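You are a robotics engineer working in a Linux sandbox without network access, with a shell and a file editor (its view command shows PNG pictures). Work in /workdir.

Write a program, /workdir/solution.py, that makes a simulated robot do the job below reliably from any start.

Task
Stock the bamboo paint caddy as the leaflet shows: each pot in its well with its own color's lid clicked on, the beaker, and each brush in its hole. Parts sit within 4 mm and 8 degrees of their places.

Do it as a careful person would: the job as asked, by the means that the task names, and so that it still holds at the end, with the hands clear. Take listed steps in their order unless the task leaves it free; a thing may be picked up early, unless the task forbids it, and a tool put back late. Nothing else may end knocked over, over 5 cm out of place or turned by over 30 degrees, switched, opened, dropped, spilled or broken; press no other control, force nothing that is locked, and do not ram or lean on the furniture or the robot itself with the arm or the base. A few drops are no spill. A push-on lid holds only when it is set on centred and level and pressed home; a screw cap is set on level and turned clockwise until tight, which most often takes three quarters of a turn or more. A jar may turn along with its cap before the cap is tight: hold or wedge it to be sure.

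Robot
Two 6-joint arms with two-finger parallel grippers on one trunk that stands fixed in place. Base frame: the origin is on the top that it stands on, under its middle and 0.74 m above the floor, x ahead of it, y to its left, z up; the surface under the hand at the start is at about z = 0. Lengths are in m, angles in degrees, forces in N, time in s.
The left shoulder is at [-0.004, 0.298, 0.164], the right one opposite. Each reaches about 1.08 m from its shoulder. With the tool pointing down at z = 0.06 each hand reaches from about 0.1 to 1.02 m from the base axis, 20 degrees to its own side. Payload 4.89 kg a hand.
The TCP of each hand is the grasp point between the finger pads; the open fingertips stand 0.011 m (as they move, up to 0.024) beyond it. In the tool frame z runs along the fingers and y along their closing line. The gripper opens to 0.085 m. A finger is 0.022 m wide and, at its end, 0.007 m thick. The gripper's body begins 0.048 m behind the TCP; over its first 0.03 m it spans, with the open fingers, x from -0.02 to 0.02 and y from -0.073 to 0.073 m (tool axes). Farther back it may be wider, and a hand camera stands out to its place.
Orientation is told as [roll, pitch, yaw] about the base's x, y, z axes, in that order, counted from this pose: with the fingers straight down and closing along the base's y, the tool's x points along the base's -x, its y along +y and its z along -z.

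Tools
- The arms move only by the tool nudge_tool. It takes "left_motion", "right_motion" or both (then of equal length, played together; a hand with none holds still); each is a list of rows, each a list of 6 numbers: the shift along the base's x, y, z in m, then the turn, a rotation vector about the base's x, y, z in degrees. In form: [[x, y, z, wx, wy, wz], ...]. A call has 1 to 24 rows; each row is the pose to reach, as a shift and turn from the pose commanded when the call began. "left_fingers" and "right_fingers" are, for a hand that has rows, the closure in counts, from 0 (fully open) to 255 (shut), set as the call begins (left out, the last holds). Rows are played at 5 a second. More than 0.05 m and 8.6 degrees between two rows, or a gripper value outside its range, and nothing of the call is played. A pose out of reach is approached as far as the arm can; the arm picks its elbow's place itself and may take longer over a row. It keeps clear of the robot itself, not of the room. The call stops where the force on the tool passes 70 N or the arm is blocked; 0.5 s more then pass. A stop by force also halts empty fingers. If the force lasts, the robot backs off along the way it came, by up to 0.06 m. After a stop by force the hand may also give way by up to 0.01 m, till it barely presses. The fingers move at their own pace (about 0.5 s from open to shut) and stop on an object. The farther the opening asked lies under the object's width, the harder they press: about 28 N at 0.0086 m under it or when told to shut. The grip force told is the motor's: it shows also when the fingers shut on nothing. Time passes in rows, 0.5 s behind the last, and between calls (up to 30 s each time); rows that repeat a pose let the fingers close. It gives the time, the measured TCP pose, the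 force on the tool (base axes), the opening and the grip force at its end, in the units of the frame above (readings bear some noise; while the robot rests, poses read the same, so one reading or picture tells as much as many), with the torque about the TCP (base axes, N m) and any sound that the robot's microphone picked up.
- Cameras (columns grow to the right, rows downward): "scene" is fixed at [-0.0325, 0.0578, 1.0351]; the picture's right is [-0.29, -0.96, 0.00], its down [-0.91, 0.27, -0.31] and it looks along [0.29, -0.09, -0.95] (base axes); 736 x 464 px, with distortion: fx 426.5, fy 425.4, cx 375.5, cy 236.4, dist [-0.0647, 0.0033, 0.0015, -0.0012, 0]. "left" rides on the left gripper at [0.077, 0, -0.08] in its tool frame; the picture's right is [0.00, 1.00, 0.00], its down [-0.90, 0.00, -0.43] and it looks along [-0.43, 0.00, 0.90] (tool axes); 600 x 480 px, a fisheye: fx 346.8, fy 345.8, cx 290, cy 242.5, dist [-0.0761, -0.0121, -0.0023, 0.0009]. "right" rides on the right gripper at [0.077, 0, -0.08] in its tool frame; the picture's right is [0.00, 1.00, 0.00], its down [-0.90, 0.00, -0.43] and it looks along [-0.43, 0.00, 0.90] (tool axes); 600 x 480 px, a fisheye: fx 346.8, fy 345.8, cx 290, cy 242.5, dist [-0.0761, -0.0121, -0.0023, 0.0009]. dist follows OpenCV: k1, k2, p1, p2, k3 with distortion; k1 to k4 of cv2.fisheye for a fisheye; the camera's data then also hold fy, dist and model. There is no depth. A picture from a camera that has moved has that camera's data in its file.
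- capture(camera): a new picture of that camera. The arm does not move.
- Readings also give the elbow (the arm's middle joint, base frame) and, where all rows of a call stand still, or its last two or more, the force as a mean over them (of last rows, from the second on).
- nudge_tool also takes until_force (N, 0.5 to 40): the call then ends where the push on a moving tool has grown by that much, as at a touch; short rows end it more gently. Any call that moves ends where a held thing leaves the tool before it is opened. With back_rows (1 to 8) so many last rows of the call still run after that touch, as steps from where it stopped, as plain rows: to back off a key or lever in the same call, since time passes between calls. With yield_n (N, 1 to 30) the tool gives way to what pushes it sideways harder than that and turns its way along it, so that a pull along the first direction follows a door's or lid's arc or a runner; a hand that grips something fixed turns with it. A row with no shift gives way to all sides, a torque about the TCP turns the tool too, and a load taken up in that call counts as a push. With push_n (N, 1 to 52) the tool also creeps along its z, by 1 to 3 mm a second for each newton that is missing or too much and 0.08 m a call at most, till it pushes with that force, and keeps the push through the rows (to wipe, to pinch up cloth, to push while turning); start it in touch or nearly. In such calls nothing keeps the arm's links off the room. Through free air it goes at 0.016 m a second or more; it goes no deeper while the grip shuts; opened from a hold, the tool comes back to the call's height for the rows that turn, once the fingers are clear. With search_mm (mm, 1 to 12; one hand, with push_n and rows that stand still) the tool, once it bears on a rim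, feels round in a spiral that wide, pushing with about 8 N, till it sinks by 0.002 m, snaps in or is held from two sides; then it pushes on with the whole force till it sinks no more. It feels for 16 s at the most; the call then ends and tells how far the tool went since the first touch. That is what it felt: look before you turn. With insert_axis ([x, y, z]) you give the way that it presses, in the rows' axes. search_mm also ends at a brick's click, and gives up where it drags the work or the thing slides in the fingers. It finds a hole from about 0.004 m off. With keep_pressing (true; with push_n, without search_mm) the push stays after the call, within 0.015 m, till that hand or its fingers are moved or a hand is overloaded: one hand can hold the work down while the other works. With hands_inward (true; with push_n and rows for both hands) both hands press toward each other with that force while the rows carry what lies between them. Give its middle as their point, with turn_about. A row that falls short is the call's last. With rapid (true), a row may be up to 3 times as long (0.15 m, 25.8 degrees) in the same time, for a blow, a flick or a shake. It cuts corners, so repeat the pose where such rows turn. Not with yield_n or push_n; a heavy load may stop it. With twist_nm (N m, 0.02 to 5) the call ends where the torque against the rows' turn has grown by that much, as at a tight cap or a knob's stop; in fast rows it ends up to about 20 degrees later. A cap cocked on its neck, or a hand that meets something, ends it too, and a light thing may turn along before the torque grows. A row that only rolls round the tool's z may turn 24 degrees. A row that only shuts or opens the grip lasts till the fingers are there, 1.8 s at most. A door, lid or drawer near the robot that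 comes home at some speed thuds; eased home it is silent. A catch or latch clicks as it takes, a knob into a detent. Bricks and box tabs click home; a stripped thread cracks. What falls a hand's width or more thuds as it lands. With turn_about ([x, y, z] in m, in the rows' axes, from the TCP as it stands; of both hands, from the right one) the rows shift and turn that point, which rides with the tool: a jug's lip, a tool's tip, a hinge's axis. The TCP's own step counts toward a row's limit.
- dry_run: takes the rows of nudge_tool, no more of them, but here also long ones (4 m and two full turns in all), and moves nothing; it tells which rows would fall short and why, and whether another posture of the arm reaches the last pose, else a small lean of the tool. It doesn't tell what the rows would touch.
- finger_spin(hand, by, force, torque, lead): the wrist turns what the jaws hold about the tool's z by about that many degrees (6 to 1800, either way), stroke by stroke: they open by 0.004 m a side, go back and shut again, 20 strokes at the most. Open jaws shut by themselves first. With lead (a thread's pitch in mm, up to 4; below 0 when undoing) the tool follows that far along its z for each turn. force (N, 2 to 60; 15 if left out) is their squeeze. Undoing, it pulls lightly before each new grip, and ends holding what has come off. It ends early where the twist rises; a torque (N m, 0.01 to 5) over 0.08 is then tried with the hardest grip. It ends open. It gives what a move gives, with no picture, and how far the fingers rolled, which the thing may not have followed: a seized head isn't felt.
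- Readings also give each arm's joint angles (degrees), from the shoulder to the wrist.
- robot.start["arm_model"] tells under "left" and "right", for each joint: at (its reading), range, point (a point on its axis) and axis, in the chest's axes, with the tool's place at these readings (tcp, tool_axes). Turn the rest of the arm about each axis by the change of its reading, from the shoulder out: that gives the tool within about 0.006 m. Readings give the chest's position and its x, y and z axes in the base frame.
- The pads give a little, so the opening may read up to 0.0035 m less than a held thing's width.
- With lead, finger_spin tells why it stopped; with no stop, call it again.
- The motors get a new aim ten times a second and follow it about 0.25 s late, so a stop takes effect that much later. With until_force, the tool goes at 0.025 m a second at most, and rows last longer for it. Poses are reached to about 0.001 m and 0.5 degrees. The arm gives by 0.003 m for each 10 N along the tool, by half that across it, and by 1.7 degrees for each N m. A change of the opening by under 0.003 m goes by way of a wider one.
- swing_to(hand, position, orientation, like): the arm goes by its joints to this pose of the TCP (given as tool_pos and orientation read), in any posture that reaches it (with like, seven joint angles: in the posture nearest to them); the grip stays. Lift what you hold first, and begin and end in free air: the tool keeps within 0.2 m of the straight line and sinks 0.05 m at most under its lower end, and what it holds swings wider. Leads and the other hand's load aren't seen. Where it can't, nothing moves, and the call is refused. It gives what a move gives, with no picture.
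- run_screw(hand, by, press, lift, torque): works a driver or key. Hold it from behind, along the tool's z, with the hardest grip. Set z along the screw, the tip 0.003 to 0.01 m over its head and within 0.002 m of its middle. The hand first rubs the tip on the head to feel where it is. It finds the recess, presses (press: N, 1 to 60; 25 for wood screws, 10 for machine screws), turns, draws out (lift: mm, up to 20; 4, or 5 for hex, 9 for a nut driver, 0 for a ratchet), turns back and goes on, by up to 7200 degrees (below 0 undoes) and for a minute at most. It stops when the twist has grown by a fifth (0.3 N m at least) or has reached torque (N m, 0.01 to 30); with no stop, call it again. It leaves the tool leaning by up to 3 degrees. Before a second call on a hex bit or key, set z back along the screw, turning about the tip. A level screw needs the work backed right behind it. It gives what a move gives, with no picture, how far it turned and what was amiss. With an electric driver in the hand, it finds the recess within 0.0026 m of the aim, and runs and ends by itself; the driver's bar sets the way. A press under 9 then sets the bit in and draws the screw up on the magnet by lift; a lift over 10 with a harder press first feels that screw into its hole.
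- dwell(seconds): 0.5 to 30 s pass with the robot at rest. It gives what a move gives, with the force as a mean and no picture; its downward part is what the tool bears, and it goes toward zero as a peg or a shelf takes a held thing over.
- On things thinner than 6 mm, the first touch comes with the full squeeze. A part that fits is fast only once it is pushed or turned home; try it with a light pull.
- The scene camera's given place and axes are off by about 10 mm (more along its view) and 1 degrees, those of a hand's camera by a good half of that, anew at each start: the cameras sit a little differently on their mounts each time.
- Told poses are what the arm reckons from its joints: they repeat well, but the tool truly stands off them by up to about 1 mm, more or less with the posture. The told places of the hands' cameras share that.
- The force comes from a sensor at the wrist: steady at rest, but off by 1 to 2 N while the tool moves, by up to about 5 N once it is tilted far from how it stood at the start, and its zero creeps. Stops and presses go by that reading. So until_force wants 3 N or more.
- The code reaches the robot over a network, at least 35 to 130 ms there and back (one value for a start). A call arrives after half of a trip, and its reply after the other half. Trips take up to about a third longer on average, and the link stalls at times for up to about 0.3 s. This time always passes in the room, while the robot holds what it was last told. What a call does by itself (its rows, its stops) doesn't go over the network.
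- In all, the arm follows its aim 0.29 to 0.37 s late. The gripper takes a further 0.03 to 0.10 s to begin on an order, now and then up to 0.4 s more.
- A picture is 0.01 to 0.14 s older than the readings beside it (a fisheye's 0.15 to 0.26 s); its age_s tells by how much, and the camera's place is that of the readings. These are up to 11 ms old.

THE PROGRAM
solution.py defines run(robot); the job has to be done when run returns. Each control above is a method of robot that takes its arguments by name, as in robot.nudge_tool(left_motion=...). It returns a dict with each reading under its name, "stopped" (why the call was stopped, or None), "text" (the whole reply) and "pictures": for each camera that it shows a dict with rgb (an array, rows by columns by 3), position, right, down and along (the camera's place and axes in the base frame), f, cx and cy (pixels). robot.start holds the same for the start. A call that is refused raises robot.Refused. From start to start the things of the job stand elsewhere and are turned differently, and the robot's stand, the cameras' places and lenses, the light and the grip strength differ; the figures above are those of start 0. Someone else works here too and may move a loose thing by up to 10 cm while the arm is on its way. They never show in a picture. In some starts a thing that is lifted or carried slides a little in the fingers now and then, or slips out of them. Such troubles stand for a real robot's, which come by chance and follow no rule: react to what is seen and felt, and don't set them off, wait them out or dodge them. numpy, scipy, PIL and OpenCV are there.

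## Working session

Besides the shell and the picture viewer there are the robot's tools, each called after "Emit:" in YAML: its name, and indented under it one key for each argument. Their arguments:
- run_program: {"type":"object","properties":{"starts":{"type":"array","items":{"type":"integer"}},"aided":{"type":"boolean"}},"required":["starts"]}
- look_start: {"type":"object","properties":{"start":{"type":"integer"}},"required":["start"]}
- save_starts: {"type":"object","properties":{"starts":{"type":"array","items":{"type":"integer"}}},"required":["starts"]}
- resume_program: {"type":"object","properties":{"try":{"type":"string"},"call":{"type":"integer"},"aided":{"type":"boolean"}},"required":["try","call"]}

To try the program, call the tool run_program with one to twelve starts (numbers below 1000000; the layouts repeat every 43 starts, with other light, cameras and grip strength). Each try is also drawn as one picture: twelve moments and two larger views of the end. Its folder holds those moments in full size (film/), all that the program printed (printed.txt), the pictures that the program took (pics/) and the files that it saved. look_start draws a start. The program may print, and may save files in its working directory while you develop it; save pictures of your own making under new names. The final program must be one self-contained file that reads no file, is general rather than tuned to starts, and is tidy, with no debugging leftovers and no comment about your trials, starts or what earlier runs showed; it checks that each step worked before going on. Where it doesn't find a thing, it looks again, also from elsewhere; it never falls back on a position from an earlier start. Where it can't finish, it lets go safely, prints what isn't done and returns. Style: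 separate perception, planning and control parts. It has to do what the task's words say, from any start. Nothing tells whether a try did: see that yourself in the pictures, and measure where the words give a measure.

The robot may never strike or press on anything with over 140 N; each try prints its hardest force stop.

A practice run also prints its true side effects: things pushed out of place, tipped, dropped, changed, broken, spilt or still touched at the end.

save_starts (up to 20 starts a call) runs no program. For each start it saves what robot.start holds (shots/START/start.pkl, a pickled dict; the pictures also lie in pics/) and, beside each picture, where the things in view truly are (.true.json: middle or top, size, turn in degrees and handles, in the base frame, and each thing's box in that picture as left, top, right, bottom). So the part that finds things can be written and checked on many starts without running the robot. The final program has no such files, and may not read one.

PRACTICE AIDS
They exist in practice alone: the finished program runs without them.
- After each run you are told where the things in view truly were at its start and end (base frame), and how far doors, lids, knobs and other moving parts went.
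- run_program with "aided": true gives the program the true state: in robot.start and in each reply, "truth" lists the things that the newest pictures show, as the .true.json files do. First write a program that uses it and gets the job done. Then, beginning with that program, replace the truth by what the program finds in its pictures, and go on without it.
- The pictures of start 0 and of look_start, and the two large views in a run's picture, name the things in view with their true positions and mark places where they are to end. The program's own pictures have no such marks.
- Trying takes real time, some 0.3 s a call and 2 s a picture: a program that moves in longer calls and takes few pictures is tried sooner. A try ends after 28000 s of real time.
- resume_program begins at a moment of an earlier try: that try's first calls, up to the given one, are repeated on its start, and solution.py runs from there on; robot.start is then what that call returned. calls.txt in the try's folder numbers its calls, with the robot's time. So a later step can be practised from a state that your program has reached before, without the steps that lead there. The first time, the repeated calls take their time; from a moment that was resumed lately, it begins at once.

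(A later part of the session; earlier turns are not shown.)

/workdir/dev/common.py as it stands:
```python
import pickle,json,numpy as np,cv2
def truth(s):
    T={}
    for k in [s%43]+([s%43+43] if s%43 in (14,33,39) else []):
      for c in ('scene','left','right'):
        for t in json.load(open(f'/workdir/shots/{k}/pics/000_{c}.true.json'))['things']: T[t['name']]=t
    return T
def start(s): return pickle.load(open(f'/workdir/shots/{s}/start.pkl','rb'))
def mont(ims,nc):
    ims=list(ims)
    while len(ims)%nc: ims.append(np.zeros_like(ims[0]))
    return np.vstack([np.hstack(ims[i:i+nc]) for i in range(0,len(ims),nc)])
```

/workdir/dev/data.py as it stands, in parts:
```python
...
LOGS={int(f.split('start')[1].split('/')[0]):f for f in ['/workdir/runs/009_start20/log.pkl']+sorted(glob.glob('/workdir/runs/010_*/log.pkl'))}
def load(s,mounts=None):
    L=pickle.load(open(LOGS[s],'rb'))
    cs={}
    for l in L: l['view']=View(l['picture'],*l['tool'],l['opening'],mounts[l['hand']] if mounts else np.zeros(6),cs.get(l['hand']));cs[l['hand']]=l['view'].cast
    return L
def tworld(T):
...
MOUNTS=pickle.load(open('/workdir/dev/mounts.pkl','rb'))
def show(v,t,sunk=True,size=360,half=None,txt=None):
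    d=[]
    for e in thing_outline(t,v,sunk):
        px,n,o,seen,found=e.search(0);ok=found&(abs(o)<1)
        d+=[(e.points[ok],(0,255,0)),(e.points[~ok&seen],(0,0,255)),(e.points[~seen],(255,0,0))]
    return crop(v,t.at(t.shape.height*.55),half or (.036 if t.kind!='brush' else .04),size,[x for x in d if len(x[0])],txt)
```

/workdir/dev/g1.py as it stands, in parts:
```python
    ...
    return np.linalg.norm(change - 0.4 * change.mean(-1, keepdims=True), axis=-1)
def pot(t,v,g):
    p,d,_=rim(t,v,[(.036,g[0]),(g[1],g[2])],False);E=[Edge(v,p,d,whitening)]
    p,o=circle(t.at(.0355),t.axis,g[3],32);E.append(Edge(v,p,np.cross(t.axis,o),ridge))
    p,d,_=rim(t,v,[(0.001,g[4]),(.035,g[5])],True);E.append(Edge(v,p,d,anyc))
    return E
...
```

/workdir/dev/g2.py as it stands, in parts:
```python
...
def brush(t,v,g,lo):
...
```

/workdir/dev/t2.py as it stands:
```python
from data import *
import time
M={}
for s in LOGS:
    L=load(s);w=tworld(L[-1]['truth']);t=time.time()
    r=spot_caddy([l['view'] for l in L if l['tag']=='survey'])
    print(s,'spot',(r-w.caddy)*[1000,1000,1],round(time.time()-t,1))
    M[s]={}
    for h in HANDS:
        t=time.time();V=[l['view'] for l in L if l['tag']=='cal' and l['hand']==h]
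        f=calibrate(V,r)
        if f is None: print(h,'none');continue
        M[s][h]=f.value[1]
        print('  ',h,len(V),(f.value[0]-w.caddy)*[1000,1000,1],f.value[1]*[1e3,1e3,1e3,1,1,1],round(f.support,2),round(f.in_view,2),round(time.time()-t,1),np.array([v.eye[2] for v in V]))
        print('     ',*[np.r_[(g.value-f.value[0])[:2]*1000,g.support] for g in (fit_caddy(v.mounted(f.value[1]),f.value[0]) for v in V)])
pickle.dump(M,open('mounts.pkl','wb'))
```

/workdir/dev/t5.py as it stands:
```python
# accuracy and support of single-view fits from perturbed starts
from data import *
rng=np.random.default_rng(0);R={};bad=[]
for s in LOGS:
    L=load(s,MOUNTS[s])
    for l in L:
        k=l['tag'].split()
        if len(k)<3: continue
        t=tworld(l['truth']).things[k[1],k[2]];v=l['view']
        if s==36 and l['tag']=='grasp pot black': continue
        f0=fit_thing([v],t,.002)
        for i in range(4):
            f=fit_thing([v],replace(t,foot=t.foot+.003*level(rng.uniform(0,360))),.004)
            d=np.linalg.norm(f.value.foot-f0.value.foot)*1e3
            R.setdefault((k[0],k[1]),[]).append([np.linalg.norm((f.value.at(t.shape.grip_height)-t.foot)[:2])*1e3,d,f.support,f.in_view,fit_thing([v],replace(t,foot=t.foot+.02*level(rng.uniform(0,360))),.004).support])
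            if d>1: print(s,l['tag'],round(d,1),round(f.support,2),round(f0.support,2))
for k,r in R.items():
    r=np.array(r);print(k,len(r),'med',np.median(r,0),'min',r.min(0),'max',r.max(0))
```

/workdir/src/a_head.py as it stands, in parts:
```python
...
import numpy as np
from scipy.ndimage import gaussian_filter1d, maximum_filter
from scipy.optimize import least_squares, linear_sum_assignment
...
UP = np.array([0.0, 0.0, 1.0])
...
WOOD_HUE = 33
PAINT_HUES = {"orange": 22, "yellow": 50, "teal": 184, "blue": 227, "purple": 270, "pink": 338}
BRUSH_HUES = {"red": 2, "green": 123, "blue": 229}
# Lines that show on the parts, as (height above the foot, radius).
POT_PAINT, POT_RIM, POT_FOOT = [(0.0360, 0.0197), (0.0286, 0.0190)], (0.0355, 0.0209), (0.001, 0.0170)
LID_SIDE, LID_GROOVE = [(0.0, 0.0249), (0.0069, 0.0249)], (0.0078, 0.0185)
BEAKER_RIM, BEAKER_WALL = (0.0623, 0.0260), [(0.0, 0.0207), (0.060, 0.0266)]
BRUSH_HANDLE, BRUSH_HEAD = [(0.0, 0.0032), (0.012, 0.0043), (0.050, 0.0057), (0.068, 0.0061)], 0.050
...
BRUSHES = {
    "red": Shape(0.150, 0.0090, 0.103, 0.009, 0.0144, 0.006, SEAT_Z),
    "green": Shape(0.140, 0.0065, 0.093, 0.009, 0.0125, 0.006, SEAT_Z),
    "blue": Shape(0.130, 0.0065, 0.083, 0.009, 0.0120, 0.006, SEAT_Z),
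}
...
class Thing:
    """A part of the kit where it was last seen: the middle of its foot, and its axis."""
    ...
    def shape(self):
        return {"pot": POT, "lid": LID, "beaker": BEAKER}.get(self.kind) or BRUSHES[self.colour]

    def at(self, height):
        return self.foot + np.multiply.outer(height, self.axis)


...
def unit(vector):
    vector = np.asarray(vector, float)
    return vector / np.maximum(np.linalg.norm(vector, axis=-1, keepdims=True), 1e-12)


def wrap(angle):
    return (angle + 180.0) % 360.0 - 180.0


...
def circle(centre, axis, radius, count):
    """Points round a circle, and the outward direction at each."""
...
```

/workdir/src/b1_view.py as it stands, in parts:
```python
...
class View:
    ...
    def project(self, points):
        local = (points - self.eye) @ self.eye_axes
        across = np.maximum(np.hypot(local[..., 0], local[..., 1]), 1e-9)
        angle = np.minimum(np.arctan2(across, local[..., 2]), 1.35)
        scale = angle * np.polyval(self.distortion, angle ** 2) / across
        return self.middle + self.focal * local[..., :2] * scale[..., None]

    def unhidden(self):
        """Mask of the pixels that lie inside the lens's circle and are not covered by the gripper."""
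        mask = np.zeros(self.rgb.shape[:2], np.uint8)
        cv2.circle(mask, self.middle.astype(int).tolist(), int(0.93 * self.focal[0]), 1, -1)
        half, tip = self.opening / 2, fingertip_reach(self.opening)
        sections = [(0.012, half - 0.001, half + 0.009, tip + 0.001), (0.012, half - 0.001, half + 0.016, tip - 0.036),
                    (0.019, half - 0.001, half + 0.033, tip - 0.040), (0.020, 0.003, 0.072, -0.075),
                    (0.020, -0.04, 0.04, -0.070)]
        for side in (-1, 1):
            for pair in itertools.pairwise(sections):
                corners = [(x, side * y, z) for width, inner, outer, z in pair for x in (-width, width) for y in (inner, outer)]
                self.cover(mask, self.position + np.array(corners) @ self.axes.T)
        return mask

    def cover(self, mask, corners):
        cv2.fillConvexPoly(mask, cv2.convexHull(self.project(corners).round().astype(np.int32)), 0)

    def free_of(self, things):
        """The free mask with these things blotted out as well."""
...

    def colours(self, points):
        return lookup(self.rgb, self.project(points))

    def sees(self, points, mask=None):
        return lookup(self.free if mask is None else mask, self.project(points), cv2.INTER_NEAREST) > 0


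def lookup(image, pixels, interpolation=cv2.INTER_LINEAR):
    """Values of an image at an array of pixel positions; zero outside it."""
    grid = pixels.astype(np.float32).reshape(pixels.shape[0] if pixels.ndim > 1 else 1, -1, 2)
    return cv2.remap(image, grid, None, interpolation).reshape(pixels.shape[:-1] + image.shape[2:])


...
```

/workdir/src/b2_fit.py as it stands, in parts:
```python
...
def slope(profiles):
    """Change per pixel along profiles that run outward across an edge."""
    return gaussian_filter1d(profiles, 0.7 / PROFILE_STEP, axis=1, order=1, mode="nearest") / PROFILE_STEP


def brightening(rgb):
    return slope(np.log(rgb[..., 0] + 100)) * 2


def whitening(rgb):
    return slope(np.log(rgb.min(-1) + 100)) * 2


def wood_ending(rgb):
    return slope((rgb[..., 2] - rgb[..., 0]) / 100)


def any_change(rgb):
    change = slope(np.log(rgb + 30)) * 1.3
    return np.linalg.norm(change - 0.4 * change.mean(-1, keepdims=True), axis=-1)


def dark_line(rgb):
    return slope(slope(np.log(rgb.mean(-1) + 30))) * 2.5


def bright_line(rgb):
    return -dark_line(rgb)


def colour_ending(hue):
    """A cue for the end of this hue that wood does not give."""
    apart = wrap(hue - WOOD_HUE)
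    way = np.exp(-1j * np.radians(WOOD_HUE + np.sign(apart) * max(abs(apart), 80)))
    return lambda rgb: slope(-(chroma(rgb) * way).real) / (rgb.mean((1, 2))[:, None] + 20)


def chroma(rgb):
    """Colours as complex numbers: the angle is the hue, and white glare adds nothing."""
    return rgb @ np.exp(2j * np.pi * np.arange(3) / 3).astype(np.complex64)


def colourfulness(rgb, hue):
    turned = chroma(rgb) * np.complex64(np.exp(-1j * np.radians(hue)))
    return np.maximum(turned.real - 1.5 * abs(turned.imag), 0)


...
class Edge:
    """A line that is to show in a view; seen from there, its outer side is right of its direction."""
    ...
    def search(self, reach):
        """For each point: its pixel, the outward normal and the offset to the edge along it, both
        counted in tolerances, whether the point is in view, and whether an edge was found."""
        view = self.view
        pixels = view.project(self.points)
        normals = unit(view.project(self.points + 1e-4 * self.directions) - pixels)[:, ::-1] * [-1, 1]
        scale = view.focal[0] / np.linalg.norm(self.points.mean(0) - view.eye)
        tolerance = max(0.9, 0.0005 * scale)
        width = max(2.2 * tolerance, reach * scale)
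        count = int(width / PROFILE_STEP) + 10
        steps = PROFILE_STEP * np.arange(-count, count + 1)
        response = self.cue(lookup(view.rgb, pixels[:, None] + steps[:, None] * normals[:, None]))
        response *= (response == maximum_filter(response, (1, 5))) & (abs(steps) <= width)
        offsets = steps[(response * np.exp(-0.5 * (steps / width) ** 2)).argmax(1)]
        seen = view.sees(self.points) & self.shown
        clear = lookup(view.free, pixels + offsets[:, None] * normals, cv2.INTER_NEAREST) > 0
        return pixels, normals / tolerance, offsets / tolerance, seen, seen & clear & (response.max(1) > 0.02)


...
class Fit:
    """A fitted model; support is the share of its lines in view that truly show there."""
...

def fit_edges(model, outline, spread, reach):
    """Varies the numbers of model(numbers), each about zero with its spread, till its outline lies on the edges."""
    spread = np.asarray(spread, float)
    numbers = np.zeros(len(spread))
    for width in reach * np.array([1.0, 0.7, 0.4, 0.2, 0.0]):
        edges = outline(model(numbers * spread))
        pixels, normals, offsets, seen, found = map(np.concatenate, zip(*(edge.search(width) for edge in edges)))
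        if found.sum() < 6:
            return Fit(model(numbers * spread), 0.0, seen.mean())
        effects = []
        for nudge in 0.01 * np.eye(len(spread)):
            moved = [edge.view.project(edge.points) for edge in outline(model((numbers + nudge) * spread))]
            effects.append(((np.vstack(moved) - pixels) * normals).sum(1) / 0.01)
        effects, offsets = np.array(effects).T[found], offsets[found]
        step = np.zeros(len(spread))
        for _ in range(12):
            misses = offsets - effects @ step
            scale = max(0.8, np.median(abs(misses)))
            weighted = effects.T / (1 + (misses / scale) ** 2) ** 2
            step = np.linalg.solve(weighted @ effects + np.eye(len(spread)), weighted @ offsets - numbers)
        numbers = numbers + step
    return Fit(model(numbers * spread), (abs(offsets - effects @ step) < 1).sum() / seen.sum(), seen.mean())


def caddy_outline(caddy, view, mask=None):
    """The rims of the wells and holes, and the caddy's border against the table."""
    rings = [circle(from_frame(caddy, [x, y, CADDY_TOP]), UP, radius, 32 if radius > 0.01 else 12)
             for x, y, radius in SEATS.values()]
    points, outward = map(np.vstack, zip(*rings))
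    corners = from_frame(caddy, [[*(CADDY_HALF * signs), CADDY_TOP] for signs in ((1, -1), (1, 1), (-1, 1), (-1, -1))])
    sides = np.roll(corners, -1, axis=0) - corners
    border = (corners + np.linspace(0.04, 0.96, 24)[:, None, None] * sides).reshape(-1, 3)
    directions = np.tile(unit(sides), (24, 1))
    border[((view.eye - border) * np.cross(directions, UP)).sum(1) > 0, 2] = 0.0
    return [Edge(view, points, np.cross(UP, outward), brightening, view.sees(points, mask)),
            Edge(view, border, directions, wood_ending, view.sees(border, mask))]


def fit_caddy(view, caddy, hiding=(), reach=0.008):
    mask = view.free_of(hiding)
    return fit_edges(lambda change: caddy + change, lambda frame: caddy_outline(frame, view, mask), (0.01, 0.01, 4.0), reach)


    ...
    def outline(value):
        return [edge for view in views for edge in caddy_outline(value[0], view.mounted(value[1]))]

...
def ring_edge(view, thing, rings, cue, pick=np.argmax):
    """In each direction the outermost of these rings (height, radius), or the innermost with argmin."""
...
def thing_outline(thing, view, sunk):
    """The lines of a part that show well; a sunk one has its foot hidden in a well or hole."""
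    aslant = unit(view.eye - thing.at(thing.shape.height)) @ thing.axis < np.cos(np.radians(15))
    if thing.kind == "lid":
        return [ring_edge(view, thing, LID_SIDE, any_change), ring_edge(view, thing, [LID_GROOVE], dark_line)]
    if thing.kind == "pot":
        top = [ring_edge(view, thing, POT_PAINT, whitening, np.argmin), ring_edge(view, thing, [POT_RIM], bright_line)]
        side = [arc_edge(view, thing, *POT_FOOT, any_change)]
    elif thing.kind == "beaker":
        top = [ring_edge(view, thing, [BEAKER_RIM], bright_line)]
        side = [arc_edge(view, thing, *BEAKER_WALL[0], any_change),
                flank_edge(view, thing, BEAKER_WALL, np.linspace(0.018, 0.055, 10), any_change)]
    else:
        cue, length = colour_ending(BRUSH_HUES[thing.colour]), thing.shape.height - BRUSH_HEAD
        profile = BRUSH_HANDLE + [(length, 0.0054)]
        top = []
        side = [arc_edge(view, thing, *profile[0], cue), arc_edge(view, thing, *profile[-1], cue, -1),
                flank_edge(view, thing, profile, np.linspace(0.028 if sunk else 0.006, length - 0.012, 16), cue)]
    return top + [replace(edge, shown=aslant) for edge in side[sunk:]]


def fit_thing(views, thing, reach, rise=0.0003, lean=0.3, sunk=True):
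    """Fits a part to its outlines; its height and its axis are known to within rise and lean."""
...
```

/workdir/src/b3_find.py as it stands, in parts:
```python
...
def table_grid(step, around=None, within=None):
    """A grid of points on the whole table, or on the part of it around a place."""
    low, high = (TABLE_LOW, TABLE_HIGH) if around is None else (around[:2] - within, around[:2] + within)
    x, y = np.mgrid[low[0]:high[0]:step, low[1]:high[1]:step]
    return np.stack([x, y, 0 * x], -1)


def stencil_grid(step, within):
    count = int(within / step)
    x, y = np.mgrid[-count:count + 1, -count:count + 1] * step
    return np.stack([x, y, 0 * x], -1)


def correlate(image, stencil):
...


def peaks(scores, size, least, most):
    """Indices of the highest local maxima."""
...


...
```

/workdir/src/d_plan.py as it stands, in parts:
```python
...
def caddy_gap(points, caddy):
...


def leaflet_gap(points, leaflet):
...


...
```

```bash
cd /workdir && cat >> src/b3_find.py <<'E'
def ring_votes(view, grid, height, radius):
    """For each grid point, how well the edges in the picture follow a level ring above it."""
    step = grid[1, 0, 0] - grid[0, 0, 0]
    points = grid + height * UP
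    shade = np.log(view.colours(points) + 30)
    rise = cv2.Scharr(shade, -1, 0, 1, scale=1 / 32) + 1j * cv2.Scharr(shade, -1, 1, 0, scale=1 / 32)
    lines = gaussian_filter((rise ** 2).mean(-1), 0.7) * view.sees(points)
    lines /= abs(lines) + 0.0006
    offsets = stencil_grid(step, radius + 2 * step) @ [1, 1j, 0]
    ring = np.exp(-((abs(offsets) - radius) / step) ** 2 + 2j * np.angle(offsets))
    return (correlate(lines.real, ring.real) + correlate(lines.imag, ring.imag)) / abs(ring).sum()


def handle_votes(view, grid, brush):
    """For each grid point, how well a narrow streak of the brush's colour stands over it."""
    step = grid[1, 0, 0] - grid[0, 0, 0]
    disc = (np.linalg.norm(stencil_grid(step, 0.012), axis=-1) < 0.012).astype(np.uint8)
    likeness = np.minimum(colourfulness(view.rgb, BRUSH_HUES[brush.colour]) / (view.rgb.max(-1) + 20) / 0.3, 1) * view.free

    def streak(height):
        return cv2.morphologyEx(lookup(likeness, view.project(grid + brush.at(height))), cv2.MORPH_TOPHAT, disc)

    length = brush.shape.height - BRUSH_HEAD
    return np.mean([streak(height) for height in np.linspace(0.026, length - 0.012, 5)], 0) - 0.3 * streak(length + 0.004)


def top_colour(view, thing):
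    """The name of the colour of a pot's paint, of a lid or of the beaker; None if it is none of the kit's."""
    height = POT_PAINT[1][0] if thing.kind == "pot" else thing.shape.height
    rgb = view.colours(np.vstack([circle(thing.at(height), thing.axis, radius, 16)[0] for radius in (0.004, 0.008, 0.012, 0.015)]))
    saturation = chroma(rgb) / (rgb.max(-1) + 25)
    clear = saturation[np.argsort(abs(saturation))[len(rgb) // 3:]].mean()
    if abs(clear) < 0.15:
        return "white" if thing.kind == "beaker" else "black"
    off, name = min((abs(wrap(hue - np.angle(clear, deg=True))), name) for name, hue in PAINT_HUES.items())
    return name if off < 20 and thing.kind != "beaker" else None


def sightings(view, sought, around=None, within=0.14):
    """Fits of all the upright parts like the sought one, with their feet at its height, that show in a view."""
    grid = table_grid(0.002, around, within)
    model = Thing(sought.kind, sought.colour, sought.foot[2] * UP)
    if sought.kind == "brush":
        votes = handle_votes(view, grid, model)
    else:
        height, radius = {"pot": (0.034, 0.0205), "lid": (0.004, 0.0252), "beaker": BEAKER_RIM}[sought.kind]
        votes = ring_votes(view, grid, sought.foot[2] + height, radius)
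    found = []
    for index in peaks(votes, 11, 0.3, 12 if sought.kind in ("pot", "lid") else 6):
        thing = replace(model, foot=grid[index] + model.foot)
        if thing.kind != "brush":
            thing = replace(thing, colour=top_colour(view, thing))
        if thing.colour is not None:
            found.append(fit_thing([view], thing, 0.003))
    return [fit for fit in found if fit.support > 0.5 and fit.in_view > 0.7]


E
sed -i 's/import gaussian_filter1d,/import gaussian_filter, gaussian_filter1d,/' src/a_head.py
cd dev && cat > t7.py <<'E'
from data import *
import time,sys
rows=[]
for s in list(LOGS)[int(sys.argv[1])::2]:
    L=load(s,MOUNTS[s]);W=tworld([l for l in L if l['tag']=='cal'][0]['truth']);W2=tworld(L[-1]['truth']);t=time.time()
    for i,l in enumerate(L):
        if l['tag'] not in ('survey','cal'): continue
        v=l['view'];got=set()
        for name in [('pot','x'),('lid','x'),('beaker','white')]+[('brush',c) for c in BRUSHES]:
            m=Thing(*name,np.zeros(3));m=replace(m,foot=m.shape.stock_z*UP)
            for f in sightings(v,m):
                th=f.value;e=min(np.linalg.norm((th.foot-w.things[th.name].foot)[:2]) if th.name in w.things else 9 for w in (W,W2))
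                if e<.012: got.add(th.name)
                rows.append((s,i,th,e,f.support,np.linalg.norm(v.eye-th.foot),np.degrees(np.arccos(unit(v.eye-th.foot)[2]))))
        for n,th in W.things.items():
            if n not in got and v.sees(circle(th.at(min(.06,th.shape.height)),UP,.025,8)[0]).all(): rows.append((s,i,th,-1,0,np.linalg.norm(v.eye-th.foot),np.degrees(np.arccos(unit(v.eye-th.foot)[2]))))
    print(s,time.time()-t)
pickle.dump([(r[0],r[1],r[2].name,r[2].foot)+r[3:] for r in rows],open(f'rows{sys.argv[1]}.pkl','wb'))
E
cat > t7b.py <<'E'
from data import *
R=pickle.load(open('rows0.pkl','rb'))+pickle.load(open('rows1.pkl','rb'))
for k in ('pot','lid','beaker','brush'):
    r=np.array([x[4:] for x in R if x[2][0]==k]);tp=(r[:,0]>=0)&(r[:,0]<.012);fp=r[:,0]>=.012;fn=r[:,0]<0
    print(k,'tp',tp.sum(),np.percentile(r[tp,1],[0,10,50]),'err',np.percentile(r[tp,0]*1e3,[50,90,100]),'fp',fp.sum(),np.percentile(r[fp,1],[50,90,100]) if fp.any() else '','fn',fn.sum())
    for a,b in ((0,20),(20,35),(35,45),(45,55),(55,90)):
        m=(r[:,3]>=a)&(r[:,3]<b);print('   ',a,(tp&m).sum(),(fp&m).sum(),(fn&m).sum(),end=' |')
    print()
E
export OMP_NUM_THREADS=1; python t7.py 0 & python t7.py 1; wait; python t7b.py
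```

```text
11 35.93946647644043
3 31.95302176475525
36 31.682055711746216
20 32.65357995033264
24 32.967674016952515
33 33.8741180896759
5 33.85946035385132
pot tp 274 [0.62 0.8  0.88] err [1.44 2.98 5.58] fp 397 [0.75 0.85 1.  ] fn 38
    0 52 186 3 |    20 80 101 5 |    35 73 75 10 |    45 57 31 11 |    55 12 4 9 |
lid tp 261 [0.51 0.59 0.71] err [1.54 3.4  6.4 ] fp 225 [0.59 0.69 0.91] fn 45
    0 42 19 1 |    20 68 35 2 |    35 65 58 10 |    45 63 82 23 |    55 23 31 9 |
beaker tp 32 [0.84 0.88 0.98] err [2.12 4.01 5.48] fp 11 [0.57 0.6  0.67] fn 5
    0 2 0 3 |    20 8 10 0 |    35 14 1 1 |    45 7 0 0 |    55 1 0 1 |
brush tp 177 [0.55 0.86 1.  ] err [ 2.95  5.88 10.62] fp 51 [0.63 0.74 0.81] fn 10
    0 20 5 8 |    20 36 2 0 |    35 58 14 0 |    45 28 8 0 |    55 35 22 2 |
```

```bash
cd /workdir/dev && cat > t7c.py <<'E'
from data import *
import collections,sys
R=pickle.load(open('rows0.pkl','rb'))+pickle.load(open('rows1.pkl','rb'))
C=collections.defaultdict(list);ims=[];fn=[]
for s in LOGS:
    L=load(s,MOUNTS[s]);W=tworld([l for l in L if l['tag']=='cal'][0]['truth']);lf=np.array([.55,W.things['lid','pink'].foot[1]+.21,0])
    for r in R:
        if r[0]!=s: continue
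        v=L[r[1]]['view'];t=Thing(*r[2],r[3])
        if r[4]<0 and r[7]<45 and not (t.kind=='brush' and r[7]<20): fn.append(show(v,t,size=150,half=.045,txt=f'{r[2][0]} {r[2][1]}'))
        if r[4]<.012: continue
        near=min(W.things.values(),key=lambda t:np.linalg.norm((t.foot-r[3])[:2]))
        c='caddy' if caddy_gap(r[3],W.caddy)<.005 else near.kind if np.linalg.norm((near.foot-r[3])[:2])<.03 else 'leaflet' if leaflet_gap(r[3],lf)<.01 else 'other'
        C[r[2][0],c].append(r[5])
        if c in('other','leaflet') or t.kind=='brush': ims.append((r[5],show(v,t,size=150,half=.045,txt=f'{r[2][0]} {r[2][1]} {r[5]:.2f}')))
for k,v in sorted(C.items()): print(k,len(v),np.percentile(v,[50,90,100]))
ims=[i for _,i in sorted(ims,key=lambda x:-x[0])]
cv2.imwrite('v1.png',mont(ims[:24]+fn[:36],12))
E
python t7c.py
```

```text
('beaker', 'lid') 10 [0.57 0.61 0.67]
('beaker', 'other') 1 [0.55 0.55 0.55]
('brush', 'brush') 22 [0.74 0.77 0.81]
('brush', 'leaflet') 10 [0.55 0.63 0.7 ]
('brush', 'other') 17 [0.56 0.63 0.63]
('brush', 'pot') 2 [0.62 0.66 0.68]
('lid', 'beaker') 2 [0.53 0.54 0.54]
('lid', 'caddy') 16 [0.6  0.66 0.7 ]
('lid', 'lid') 20 [0.69 0.81 0.91]
('lid', 'other') 3 [0.6  0.61 0.61]
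('lid', 'pot') 184 [0.57 0.66 0.72]
('pot', 'caddy') 351 [0.79 0.85 1.  ]
('pot', 'leaflet') 3 [0.54 0.6  0.61]
('pot', 'lid') 32 [0.55 0.59 0.75]
('pot', 'other') 10 [0.56 0.63 0.69]
('pot', 'pot') 1 [0.9 0.9 0.9]
```

View /workdir/dev/v1.png

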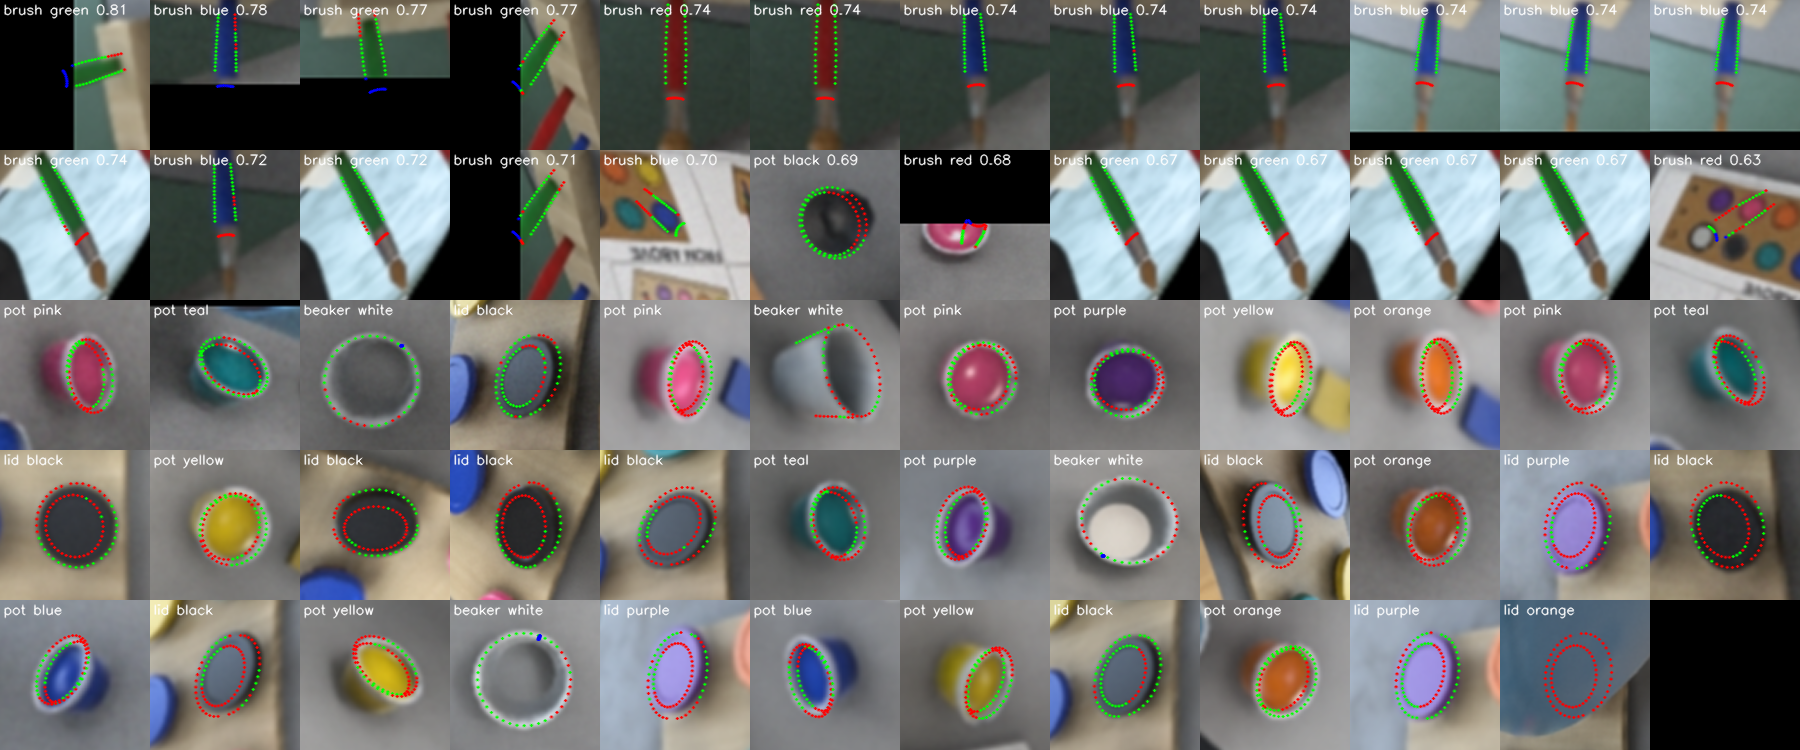

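```bash
cd /workdir/dev && cat > t8.py <<'E'
from data import *
import collections
C=collections.defaultdict(list)
def feats(view,thing):
    height = POT_PAINT[1][0] if thing.kind == "pot" else thing.shape.height
    rgb = view.colours(np.vstack([circle(thing.at(height), thing.axis, radius, 16)[0] for radius in (0.004, 0.008, 0.012, 0.015)]))
    saturation = chroma(rgb) / (rgb.max(-1) + 25)
    clear = saturation[np.argsort(abs(saturation))[len(rgb) // 3:]].mean()
    pale=lambda r:np.log(view.colours(circle(thing.at(thing.shape.height),thing.axis,r,32)[0]).min(-1)+40)
    d=np.concatenate([pale(r) for r in (.005,.01,.015,.021)])
    return [abs(clear),np.angle(clear,deg=True)%360,np.percentile(pale(.0209)-pale(.026),30),np.percentile(d,90)-np.percentile(d,10),np.median(rgb.max(-1))]
R=pickle.load(open('rows0.pkl','rb'))+pickle.load(open('rows1.pkl','rb'))
for s in LOGS:
    L=load(s,MOUNTS[s])
    for l in L:
        W=tworld(l['truth']);v=l['view']
        for n,t in W.things.items():
            if t.kind=='brush' or unit(v.eye-t.foot)[2]<.6 or not v.sees(circle(t.at(t.shape.height),UP,.025,8)[0]).all(): continue
            f=fit_thing([v],t,.003)
            if f.support>.5: C[n].append(feats(v,f.value))
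    for r in R:
        if r[0]==s and r[4]>.012 and r[2][0]!='brush': C['FP',r[2][0]].append(feats(L[r[1]]['view'],Thing(*r[2],r[3])))
for k,v in sorted(C.items()):
    v=np.array(v);print(k,len(v),*[np.percentile(v[:,i],[0,5,50,95,100]).round(0 if i in(1,4) else 2) for i in range(5)])
E
time python t8.py
```

```text
('FP', 'beaker') 11 [0.05 0.06 0.11 0.15 0.15] [ 24.  25. 215. 223. 223.] [-0.57 -0.56 -0.42 -0.22 -0.2 ] [0.08 0.08 0.13 0.17 0.18] [ 38.  40.  73. 110. 119.]
('FP', 'lid') 225 [0.01 0.05 0.49 0.72 0.8 ] [ 18.  24. 222. 338. 358.] [-0.59 -0.44 -0.07  0.23  0.37] [0.05 0.09 0.93 1.25 1.6 ] [ 29.  42. 146. 213. 260.]
('FP', 'pot') 397 [0.01 0.27 0.34 0.4  0.62] [  9.  32.  33. 213. 339.] [-0.68 -0.15 -0.04 -0.01  0.17] [0.06 0.11 0.6  0.87 1.09] [ 33.  62. 108. 176. 247.]
('beaker', 'white') 45 [0.   0.02 0.04 0.08 0.08] [ 34. 194. 210. 216. 220.] [-0.86 -0.71 -0.46 -0.26 -0.06] [0.16 0.26 0.44 0.64 0.68] [ 34.  48.  89. 134. 201.]
('lid', 'black') 77 [0.01 0.01 0.05 0.16 0.18] [ 14.  23. 216. 303. 358.] [-0.71 -0.65 -0.44 -0.11 -0.03] [0.03 0.04 0.1  0.18 0.29] [ 30.  35.  57. 121. 192.]
('lid', 'blue') 59 [0.43 0.45 0.59 0.63 0.64] [225. 226. 227. 229. 231.] [-0.81 -0.71 -0.51 -0.11 -0.  ] [0.02 0.04 0.11 0.23 0.41] [145. 149. 185. 221. 243.]
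('lid', 'orange') 42 [0.17 0.24 0.54 0.7  0.71] [ 3.  8. 23. 27. 28.] [-0.81 -0.71 -0.32  0.19  0.28] [0.07 0.07 0.14 0.63 0.94] [179. 195. 217. 242. 245.]
('lid', 'pink') 65 [0.3  0.39 0.48 0.5  0.5 ] [333. 335. 338. 339. 341.] [-0.33 -0.31 -0.2   0.03  0.11] [0.03 0.03 0.06 0.12 0.22] [174. 179. 203. 252. 266.]
('lid', 'purple') 39 [0.21 0.25 0.46 0.51 0.53] [240. 242. 265. 269. 269.] [-0.6  -0.59 -0.37  0.04  0.27] [0.02 0.04 0.11 0.35 0.59] [131. 133. 174. 227. 233.]
('lid', 'teal') 78 [0.28 0.3  0.49 0.63 0.67] [185. 185. 186. 194. 197.] [-0.83 -0.71 -0.4  -0.07 -0.01] [0.06 0.08 0.15 0.35 0.47] [102. 139. 166. 224. 249.]
('lid', 'yellow') 48 [0.09 0.2  0.57 0.74 0.74] [51. 51. 53. 55. 61.] [-0.83 -0.78 -0.29  0.12  0.59] [0.06 0.07 0.16 0.32 0.46] [171. 182. 216. 251. 266.]
('pot', 'black') 59 [0.   0.01 0.04 0.12 0.15] [  8.  25. 226. 340. 351.] [-0.06  0.03  0.2   0.46  0.62] [0.72 0.89 1.04 1.2  1.28] [ 21.  29.  41.  78. 142.]
('pot', 'blue') 64 [0.37 0.53 0.59 0.63 0.64] [225. 226. 227. 228. 230.] [-0.05  0.03  0.2   0.36  0.39] [0.73 0.87 1.01 1.13 1.21] [110. 120. 161. 204. 209.]
('pot', 'orange') 38 [0.28 0.55 0.62 0.67 0.7 ] [10. 21. 24. 26. 27.] [0.02 0.1  0.23 0.44 0.45] [0.5  0.94 1.09 1.37 1.38] [117. 120. 169. 211. 220.]
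('pot', 'pink') 45 [0.27 0.44 0.49 0.5  0.51] [329. 337. 339. 341. 342.] [-0.01  0.03  0.21  0.34  0.37] [0.44 0.56 0.68 0.87 0.99] [120. 137. 194. 231. 243.]
('pot', 'purple') 48 [0.24 0.34 0.46 0.5  0.51] [263. 267. 271. 274. 275.] [0.04 0.07 0.19 0.33 0.45] [0.72 0.77 0.9  1.11 1.18] [ 83.  94. 141. 177. 197.]
('pot', 'teal') 35 [0.44 0.46 0.58 0.69 0.71] [182. 183. 184. 185. 186.] [-0.01  0.06  0.18  0.29  0.38] [0.81 0.95 1.09 1.3  1.32] [ 79.  88. 118. 163. 191.]
('pot', 'yellow') 51 [0.42 0.55 0.7  0.78 0.81] [48. 50. 51. 53. 53.] [-0.04  0.01  0.21  0.34  0.53] [0.61 0.8  1.18 1.5  1.67] [118. 128. 179. 228. 247.]
real	0m18.608s
user	0m18.209s
sys	0m0.456s
```

```bash
cd /workdir && python - <<'E'
s=open('src/a_head.py').read()
s=s.replace('{"orange": 22, "yellow": 50, "teal": 184, "blue": 227, "purple": 270, "pink": 338}','{"orange": 20, "yellow": 52, "teal": 186, "blue": 220, "purple": 258, "pink": 337}')
open('src/a_head.py','w').write(s)
s=open('src/b2_fit.py').read()
a=s.index('def fit_edges');b=s.index('def caddy_outline')
s=s[:a]+'''def fit_edges(model, outline, spread, reach):
    """Varies the numbers of model(numbers), each about zero with its spread, till its outline lies on the edges."""
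    spread = np.asarray(spread, float)
    numbers = np.zeros(len(spread))
    for width in reach * np.array([1.0, 0.7, 0.3, 0.0]):
        edges = outline(model(numbers * spread))
        pixels, normals, offsets, seen, found = map(np.concatenate, zip(*(edge.search(width) for edge in edges)))
        if found.sum() < 6:
            return Fit(model(numbers * spread), 0.0, 0.0)
        effects = []
        for nudge in 0.01 * np.eye(len(spread)):
            moved = [edge.view.project(edge.points) for edge in outline(model((numbers + nudge) * spread))]
            effects.append(((np.vstack(moved) - pixels) * normals).sum(1) / 0.01)
        effects, misses = np.transpose(effects), offsets
        for scale in np.geomspace(max(0.8, np.percentile(abs(offsets[found]), 90)), 0.8, 12):
            weighted = effects.T * found / (1 + (misses / scale) ** 2) ** 2
            step = np.linalg.solve(weighted @ effects + np.eye(len(spread)), weighted @ offsets - numbers)
            misses = offsets - effects @ step
        numbers = numbers + step
    shares = np.concatenate([np.ones(len(edge.points)) * edge.shown / len(edge.points) for edge in edges])
    return Fit(model(numbers * spread), shares @ (found & (abs(misses) < 1)) / (shares @ seen), shares @ seen / shares.sum())


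'''+s[b:]
s=s.replace('''        return [ring_edge(view, thing, LID_SIDE, any_change), ring_edge(view, thing, [LID_GROOVE], dark_line)]''',
'''        groove = replace(ring_edge(view, thing, [LID_GROOVE], dark_line), shown=np.linalg.norm(view.eye - thing.foot) < 0.16)
        return [ring_edge(view, thing, LID_SIDE, any_change), groove]''')
open('src/b2_fit.py','w').write(s)
s=open('src/b3_find.py').read()
s=s.replace("abs(clear) < 0.15","abs(clear) < 0.19")
s=s.replace('''def sightings(''','''def looks_right(view, thing):
    """Tells pots, lids and wells apart: a pot's rim is paler than what is round it, and a lid is plain."""
    def paleness(radius):
        return np.log(view.colours(circle(thing.at(thing.shape.height), thing.axis, radius, 32)[0]).min(-1) + 40)

    if thing.kind == "pot":
        return np.percentile(paleness(POT_RIM[1]) - paleness(POT_RIM[1] + 0.005), 35) > 0.02
    if thing.kind == "lid":
        return np.ptp(np.percentile([paleness(radius) for radius in (0.005, 0.010, 0.015, 0.021)], [10, 90])) < 0.55
    return True


def sightings(''')
s=s.replace('''peaks(votes, 11, 0.3, 12 if sought.kind in ("pot", "lid") else 6)''','''peaks(votes, 11, 0.35, 24 if sought.kind in ("pot", "lid") else 6)''')
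s=s.replace("if fit.support > 0.5 and fit.in_view > 0.7]","if fit.support > 0.7 and fit.in_view > 0.75 and looks_right(view, fit.value)]")
open('src/b3_find.py','w').write(s)
E
cd dev; export OMP_NUM_THREADS=1; python t7.py 0 & python t7.py 1; wait; python t7b.py; python t7c.py; python t5.py | grep -v '^24.*green'
```

```text
11 43.651992321014404
3 41.63666009902954
36 40.52649402618408
20 43.32726502418518
24 43.85715365409851
33 48.11939811706543
5 42.40329051017761
pot tp 302 [0.71 0.8  0.88] err [1.57 3.17 5.77] fp 0  fn 20
    0 55 0 1 |    20 85 0 2 |    35 85 0 1 |    45 62 0 9 |    55 15 0 7 |
lid tp 261 [0.72 0.75 0.9 ] err [1.6  3.52 8.85] fp 14 [0.78 0.82 0.88] fn 48
    0 38 2 4 |    20 65 0 5 |    35 72 0 3 |    45 64 4 26 |    55 22 8 10 |
beaker tp 33 [0.77 0.9  0.99] err [1.86 4.02 5.5 ] fp 0  fn 2
    0 5 0 0 |    20 8 0 0 |    35 13 0 1 |    45 6 0 0 |    55 1 0 1 |
brush tp 157 [0.7  0.89 1.  ] err [2.44 4.34 9.49] fp 6 [0.72 0.76 0.8 ] fn 14
    0 20 1 8 |    20 35 0 1 |    35 58 5 0 |    45 17 0 1 |    55 27 0 4 |
('brush', 'leaflet') 1 [0.8 0.8 0.8]
('brush', 'other') 5 [0.72 0.72 0.73]
('lid', 'beaker') 2 [0.84 0.87 0.88]
('lid', 'lid') 6 [0.78 0.79 0.8 ]
('lid', 'other') 5 [0.77 0.8  0.82]
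('lid', 'pot') 1 [0.75 0.75 0.75]
20 hover lid teal 1.1 0.57 0.58
20 hover lid teal 1.0 0.57 0.58
20 hover lid teal 1.0 0.6 0.58
20 hover lid teal 1.0 0.57 0.58
('hover', 'pot') 108 med [0.57 0.02 0.9  1.   0.09] min [0.13 0.   0.76 1.   0.  ] max [1.35 0.07 0.97 1.   0.29]
('grasp', 'pot') 24 med [0.77 0.03 0.81 1.   0.23] min [0.19 0.01 0.61 1.   0.06] max [1.7  0.47 0.86 1.   0.38]
('hover', 'beaker') 20 med [0.55 0.02 0.94 1.   0.16] min [0.46 0.   0.73 1.   0.  ] max [0.83 0.08 1.   1.   0.35]
('grasp', 'beaker') 20 med [0.78 0.02 0.83 0.99 0.28] min [0.48 0.01 0.6  0.98 0.  ] max [1.3  0.07 0.97 1.   0.69]
('hover', 'lid') 108 med [0.61 0.03 0.85 1.   0.23] min [0.06 0.   0.57 1.   0.  ] max [1.67 1.05 0.97 1.   0.47]
('grasp', 'lid') 28 med [0.65 0.02 0.84 1.   0.26] min [0.12 0.   0.76 1.   0.06] max [1.62 0.04 0.88 1.   0.55]
('hover', 'brush') 56 med [0.49 0.02 0.95 1.   0.  ] min [0.1  0.01 0.   0.   0.  ] max [3.   3.   1.   1.   0.28]
('grasp', 'brush') 56 med [0.64 0.02 0.98 1.   0.  ] min [0.18 0.   0.   0.   0.  ] max [3. 3. 1. 1. 1.]
```

```bash
cd /workdir/dev && sed -i "s/if c in('other','leaflet') or t.kind=='brush': /if 1: /" t7c.py && python t7c.py >/dev/null && python - <<'E'
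from data import *
im=cv2.imread('v1.png')
l=[l for l in load(20,MOUNTS[20]) if l['tag']=='hover lid teal'][0]
t=tworld(l['truth']).things['lid','teal'];f=fit_thing([l['view']],t,.003)
im[-150:,-150:]=show(l['view'],f.value,size=150);cv2.imwrite('v1.png',im);print(l['view'].eye-t.foot)
E
```

```text
[ 0.   -0.01  0.2 ]
```

View /workdir/dev/v1.png

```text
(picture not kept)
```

```bash
cd /workdir && python - <<'E'
s=open('src/b2_fit.py').read()
a=s.index('def brightening');b=s.index('def chroma')
s=s[:a]+'''def brightening(rgb):
    return slope(rgb[..., 0])


def whitening(rgb):
    return slope(rgb.min(-1))


def wood_ending(rgb):
    return slope(rgb[..., 2] - rgb[..., 0])


def any_change(rgb):
    change = slope(rgb)
    return np.linalg.norm(change - 0.4 * change.mean(-1, keepdims=True), axis=-1)


def dark_line(rgb):
    return 2 * slope(slope(rgb.mean(-1)))


def bright_line(rgb):
    return -dark_line(rgb)


def colour_ending(hue):
    """A cue for the end of this hue, which the end of wood does not give."""
    apart = wrap(hue - WOOD_HUE)
    way = np.exp(-1j * np.radians(WOOD_HUE + np.sign(apart) * max(abs(apart), 80)))
    return lambda rgb: slope(-(chroma(rgb) * way).real)


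'''+s[b:]
s=s.replace('''        response = self.cue(lookup(view.rgb, pixels[:, None] + steps[:, None] * normals[:, None]))
''','''        rgb = lookup(view.rgb, pixels[:, None] + steps[:, None] * normals[:, None])
        response = self.cue(rgb / (rgb.mean((1, 2), keepdims=True) + 20))
''').replace("response.max(1) > 0.02)","response.max(1) > 0.018)")
open('src/b2_fit.py','w').write(s)
E
cd dev && sed -i 's/^def pot(t,v,g):/anyc,ridge,groove=any_change,bright_line,dark_line\ndef pot(t,v,g):/' g1.py && export OMP_NUM_THREADS=1 && python t2.py | grep -v '^      ' | cut -c1-100 && python g1.py
```

```text
20 spot [ -4.   3. 179.] 0.3
   left 3 [  0.34  -0.47 360.31] [-6.28 -3.4   0.32 -0.54  0.13 -0.06] 0.99 1.0 0.9 [0.27 0.19 0.24]
   right 4 [  0.03  -0.13 360.67] [ 0.87  1.34  4.8  -0.44  0.18  0.13] 1.0 1.0 1.1 [0.23 0.29 0.21 
11 spot [ -1.   1. 180.] 0.3
   left 4 [  0.33  -0.13 359.98] [-4.67  0.18 -6.74 -0.23  0.56  0.35] 0.99 1.0 1.2 [0.24 0.29 0.21 
   right 4 [  0.15   0.02 360.68] [ 0.52 -0.28 -2.64 -0.24  0.29 -0.28] 1.0 1.0 1.1 [0.23 0.29 0.21 
24 spot [ 1. -5.  1.] 0.3
   left 4 [-0.31 -0.65  0.62] [-5.15  0.33  5.51  0.3   1.3  -0.21] 0.98 1.0 1.2 [0.23 0.29 0.21 0.2
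   right 4 [-0.11 -0.7   0.22] [-2.05  0.22 -3.59 -0.21 -0.11  0.18] 0.99 1.0 1.1 [0.23 0.29 0.21 0.
3 spot [  8.  -3. 180.] 0.3
   left 4 [ -0.12   0.21 360.64] [ 3.93 -7.62  0.11  0.24  0.18 -0.56] 0.99 1.0 1.1 [0.23 0.29 0.21 
   right 4 [  0.47   0.22 360.33] [ 5.4  -3.2  -3.25 -1.18  0.16 -0.37] 0.99 1.0 1.2 [0.23 0.29 0.21
33 spot [  6.   3. 178.] 0.3
   left 4 [  0.16  -0.05 360.54] [  0.11  -4.26 -10.35   0.39   0.46  -1.38] 0.99 1.0 1.1 [0.23 0.29
   right 4 [  0.44   0.75 360.16] [ 3.29 -2.23  4.42  0.5   0.4   0.  ] 0.99 1.0 1.1 [0.24 0.29 0.21
36 spot [ 1.  5. -1.] 0.3
   left 3 [ 0.51  0.5  -1.07] [ 0.04 -0.85  8.54  0.28 -0.64  0.28] 0.98 1.0 0.8 [0.31 0.29 0.28]
   right 4 [0.18 0.15 0.34] [-1.02  0.83 -0.32 -0.01  0.28 -0.6 ] 1.0 1.0 1.1 [0.23 0.29 0.21 0.24]
5 spot [  6.   3. 180.] 0.3
   left 4 [  0.22   0.8  360.  ] [  2.72  -3.86 -14.18   0.14   0.59   0.32] 0.96 1.0 1.1 [0.23 0.29
   right 4 [  0.34   0.49 359.5 ] [ 0.95  4.14  5.38 -0.21 -0.41  0.21] 0.99 1.0 1.1 [0.23 0.29 0.21
pot 26
[ 0.08  0.24 20.03 28.54 19.14 20.94 16.81 22.24  0.9   2.  ]
[0.44 0.51 0.17 0.21 0.17 0.09 0.35 0.58 0.12 0.99]
lid 27
[ 0.23 -0.02 24.92  7.21 24.85  7.79 18.41  0.77  3.  ]
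[0.47 0.32 0.26 0.51 0.16 0.5  0.07 0.12 1.57]
beaker 5
[ 0.38  0.37 62.77 26.   20.82 26.69  0.89  3.  ]
[0.56 0.18 0.24 0.1  0.12 0.14 0.07 0.89]
```

```bash
cd /workdir && python - <<'E'
s=open('src/b1_view.py').read()
a=s.index('    def cover(');b=s.index('    def colours')
s=s[:a]+'''    def fill(self, mask, corners, value):
        cv2.fillConvexPoly(mask, cv2.convexHull(self.project(corners).round().astype(np.int32)), value)

    def covered_by(self, things):
        """Mask of the pixels that these things cover."""
        mask = np.zeros_like(self.free)
        for thing in things:
            ends = [circle(thing.at(height), thing.axis, thing.shape.radius + 0.002, 16)[0]
                    for height in (0.0, thing.shape.height)]
            self.fill(mask, np.vstack(ends), 1)
        return mask

'''+s[b:]
s=s.replace("self.cover(mask, self.position + np.array(corners) @ self.axes.T)","self.fill(mask, self.position + np.array(corners) @ self.axes.T, 0)")
open('src/b1_view.py','w').write(s)
s=open('src/b2_fit.py').read()
s=s.replace("def caddy_outline(caddy, view, mask=None):","def caddy_outline(caddy, view):")
s=s.replace('''    return [Edge(view, points, np.cross(UP, outward), brightening, view.sees(points, mask)),
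            Edge(view, border, directions, wood_ending, view.sees(border, mask))]''','''    return [Edge(view, points, np.cross(UP, outward), brightening), Edge(view, border, directions, wood_ending)]''')
s=s.replace('''    mask = view.free_of(hiding)
    return fit_edges(lambda change: caddy + change, lambda frame: caddy_outline(frame, view, mask), (0.01, 0.01, 4.0), reach)''',
'''    covered = view.covered_by(hiding)

    def outline(frame):
        return [replace(edge, shown=~view.sees(edge.points, covered)) for edge in caddy_outline(frame, view)]

    return fit_edges(lambda change: caddy + change, outline, (0.01, 0.01, 4.0), reach)''')
open('src/b2_fit.py','w').write(s)
s=open('src/a_head.py').read()
s=s.replace("[(0.0360, 0.0197), (0.0286, 0.0190)]","[(0.0360, 0.0200), (0.0285, 0.0191)]").replace("(0.0069, 0.0249)], (0.0078, 0.0185)","(0.0072, 0.0249)], (0.0078, 0.0184)").replace("(0.0623, 0.0260), [(0.0, 0.0207), (0.060, 0.0266)]","(0.0625, 0.0260), [(0.0, 0.0208), (0.060, 0.0267)]")
open('src/a_head.py','w').write(s)
E
cd dev && cat > g3.py <<'E'
from data import *
import collections
C=collections.defaultdict(list)
for s in LOGS:
    for l in load(s,MOUNTS[s]):
        v=l['view']
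        for n,t in tworld(l['truth']).things.items():
            if n[0]!='lid' or unit(v.eye-t.foot)[2]<.85 or np.linalg.norm(v.eye-t.foot)>.25 or not v.sees(circle(t.foot,UP,.027,8)[0]).all(): continue
            r=fit_edges(lambda c:(replace(t,foot=t.foot+[c[0],c[1],0]),.0249+c[2]),lambda x:[ring_edge(v,x[0],[(0,x[1]),(.0072,x[1])],any_change)],[.003,.003,.002],.002)
            C[n[1]].append((r.value[1]*1e3,r.support))
for k,v in C.items(): print(k,len(v),np.percentile(v,[10,50,90],axis=0).T.ravel())
E
python g3.py
```

```text
yellow 17 [24.7  24.79 24.92  0.85  0.95  1.  ]
purple 15 [24.75 24.8  24.85  0.83  0.97  1.  ]
teal 23 [24.64 24.75 24.97  0.85  0.92  0.97]
blue 11 [24.72 24.86 24.92  0.79  0.87  0.97]
black 9 [24.78 24.81 24.91  0.91  0.92  0.93]
orange 8 [24.8  24.88 25.01  0.89  0.94  1.  ]
```

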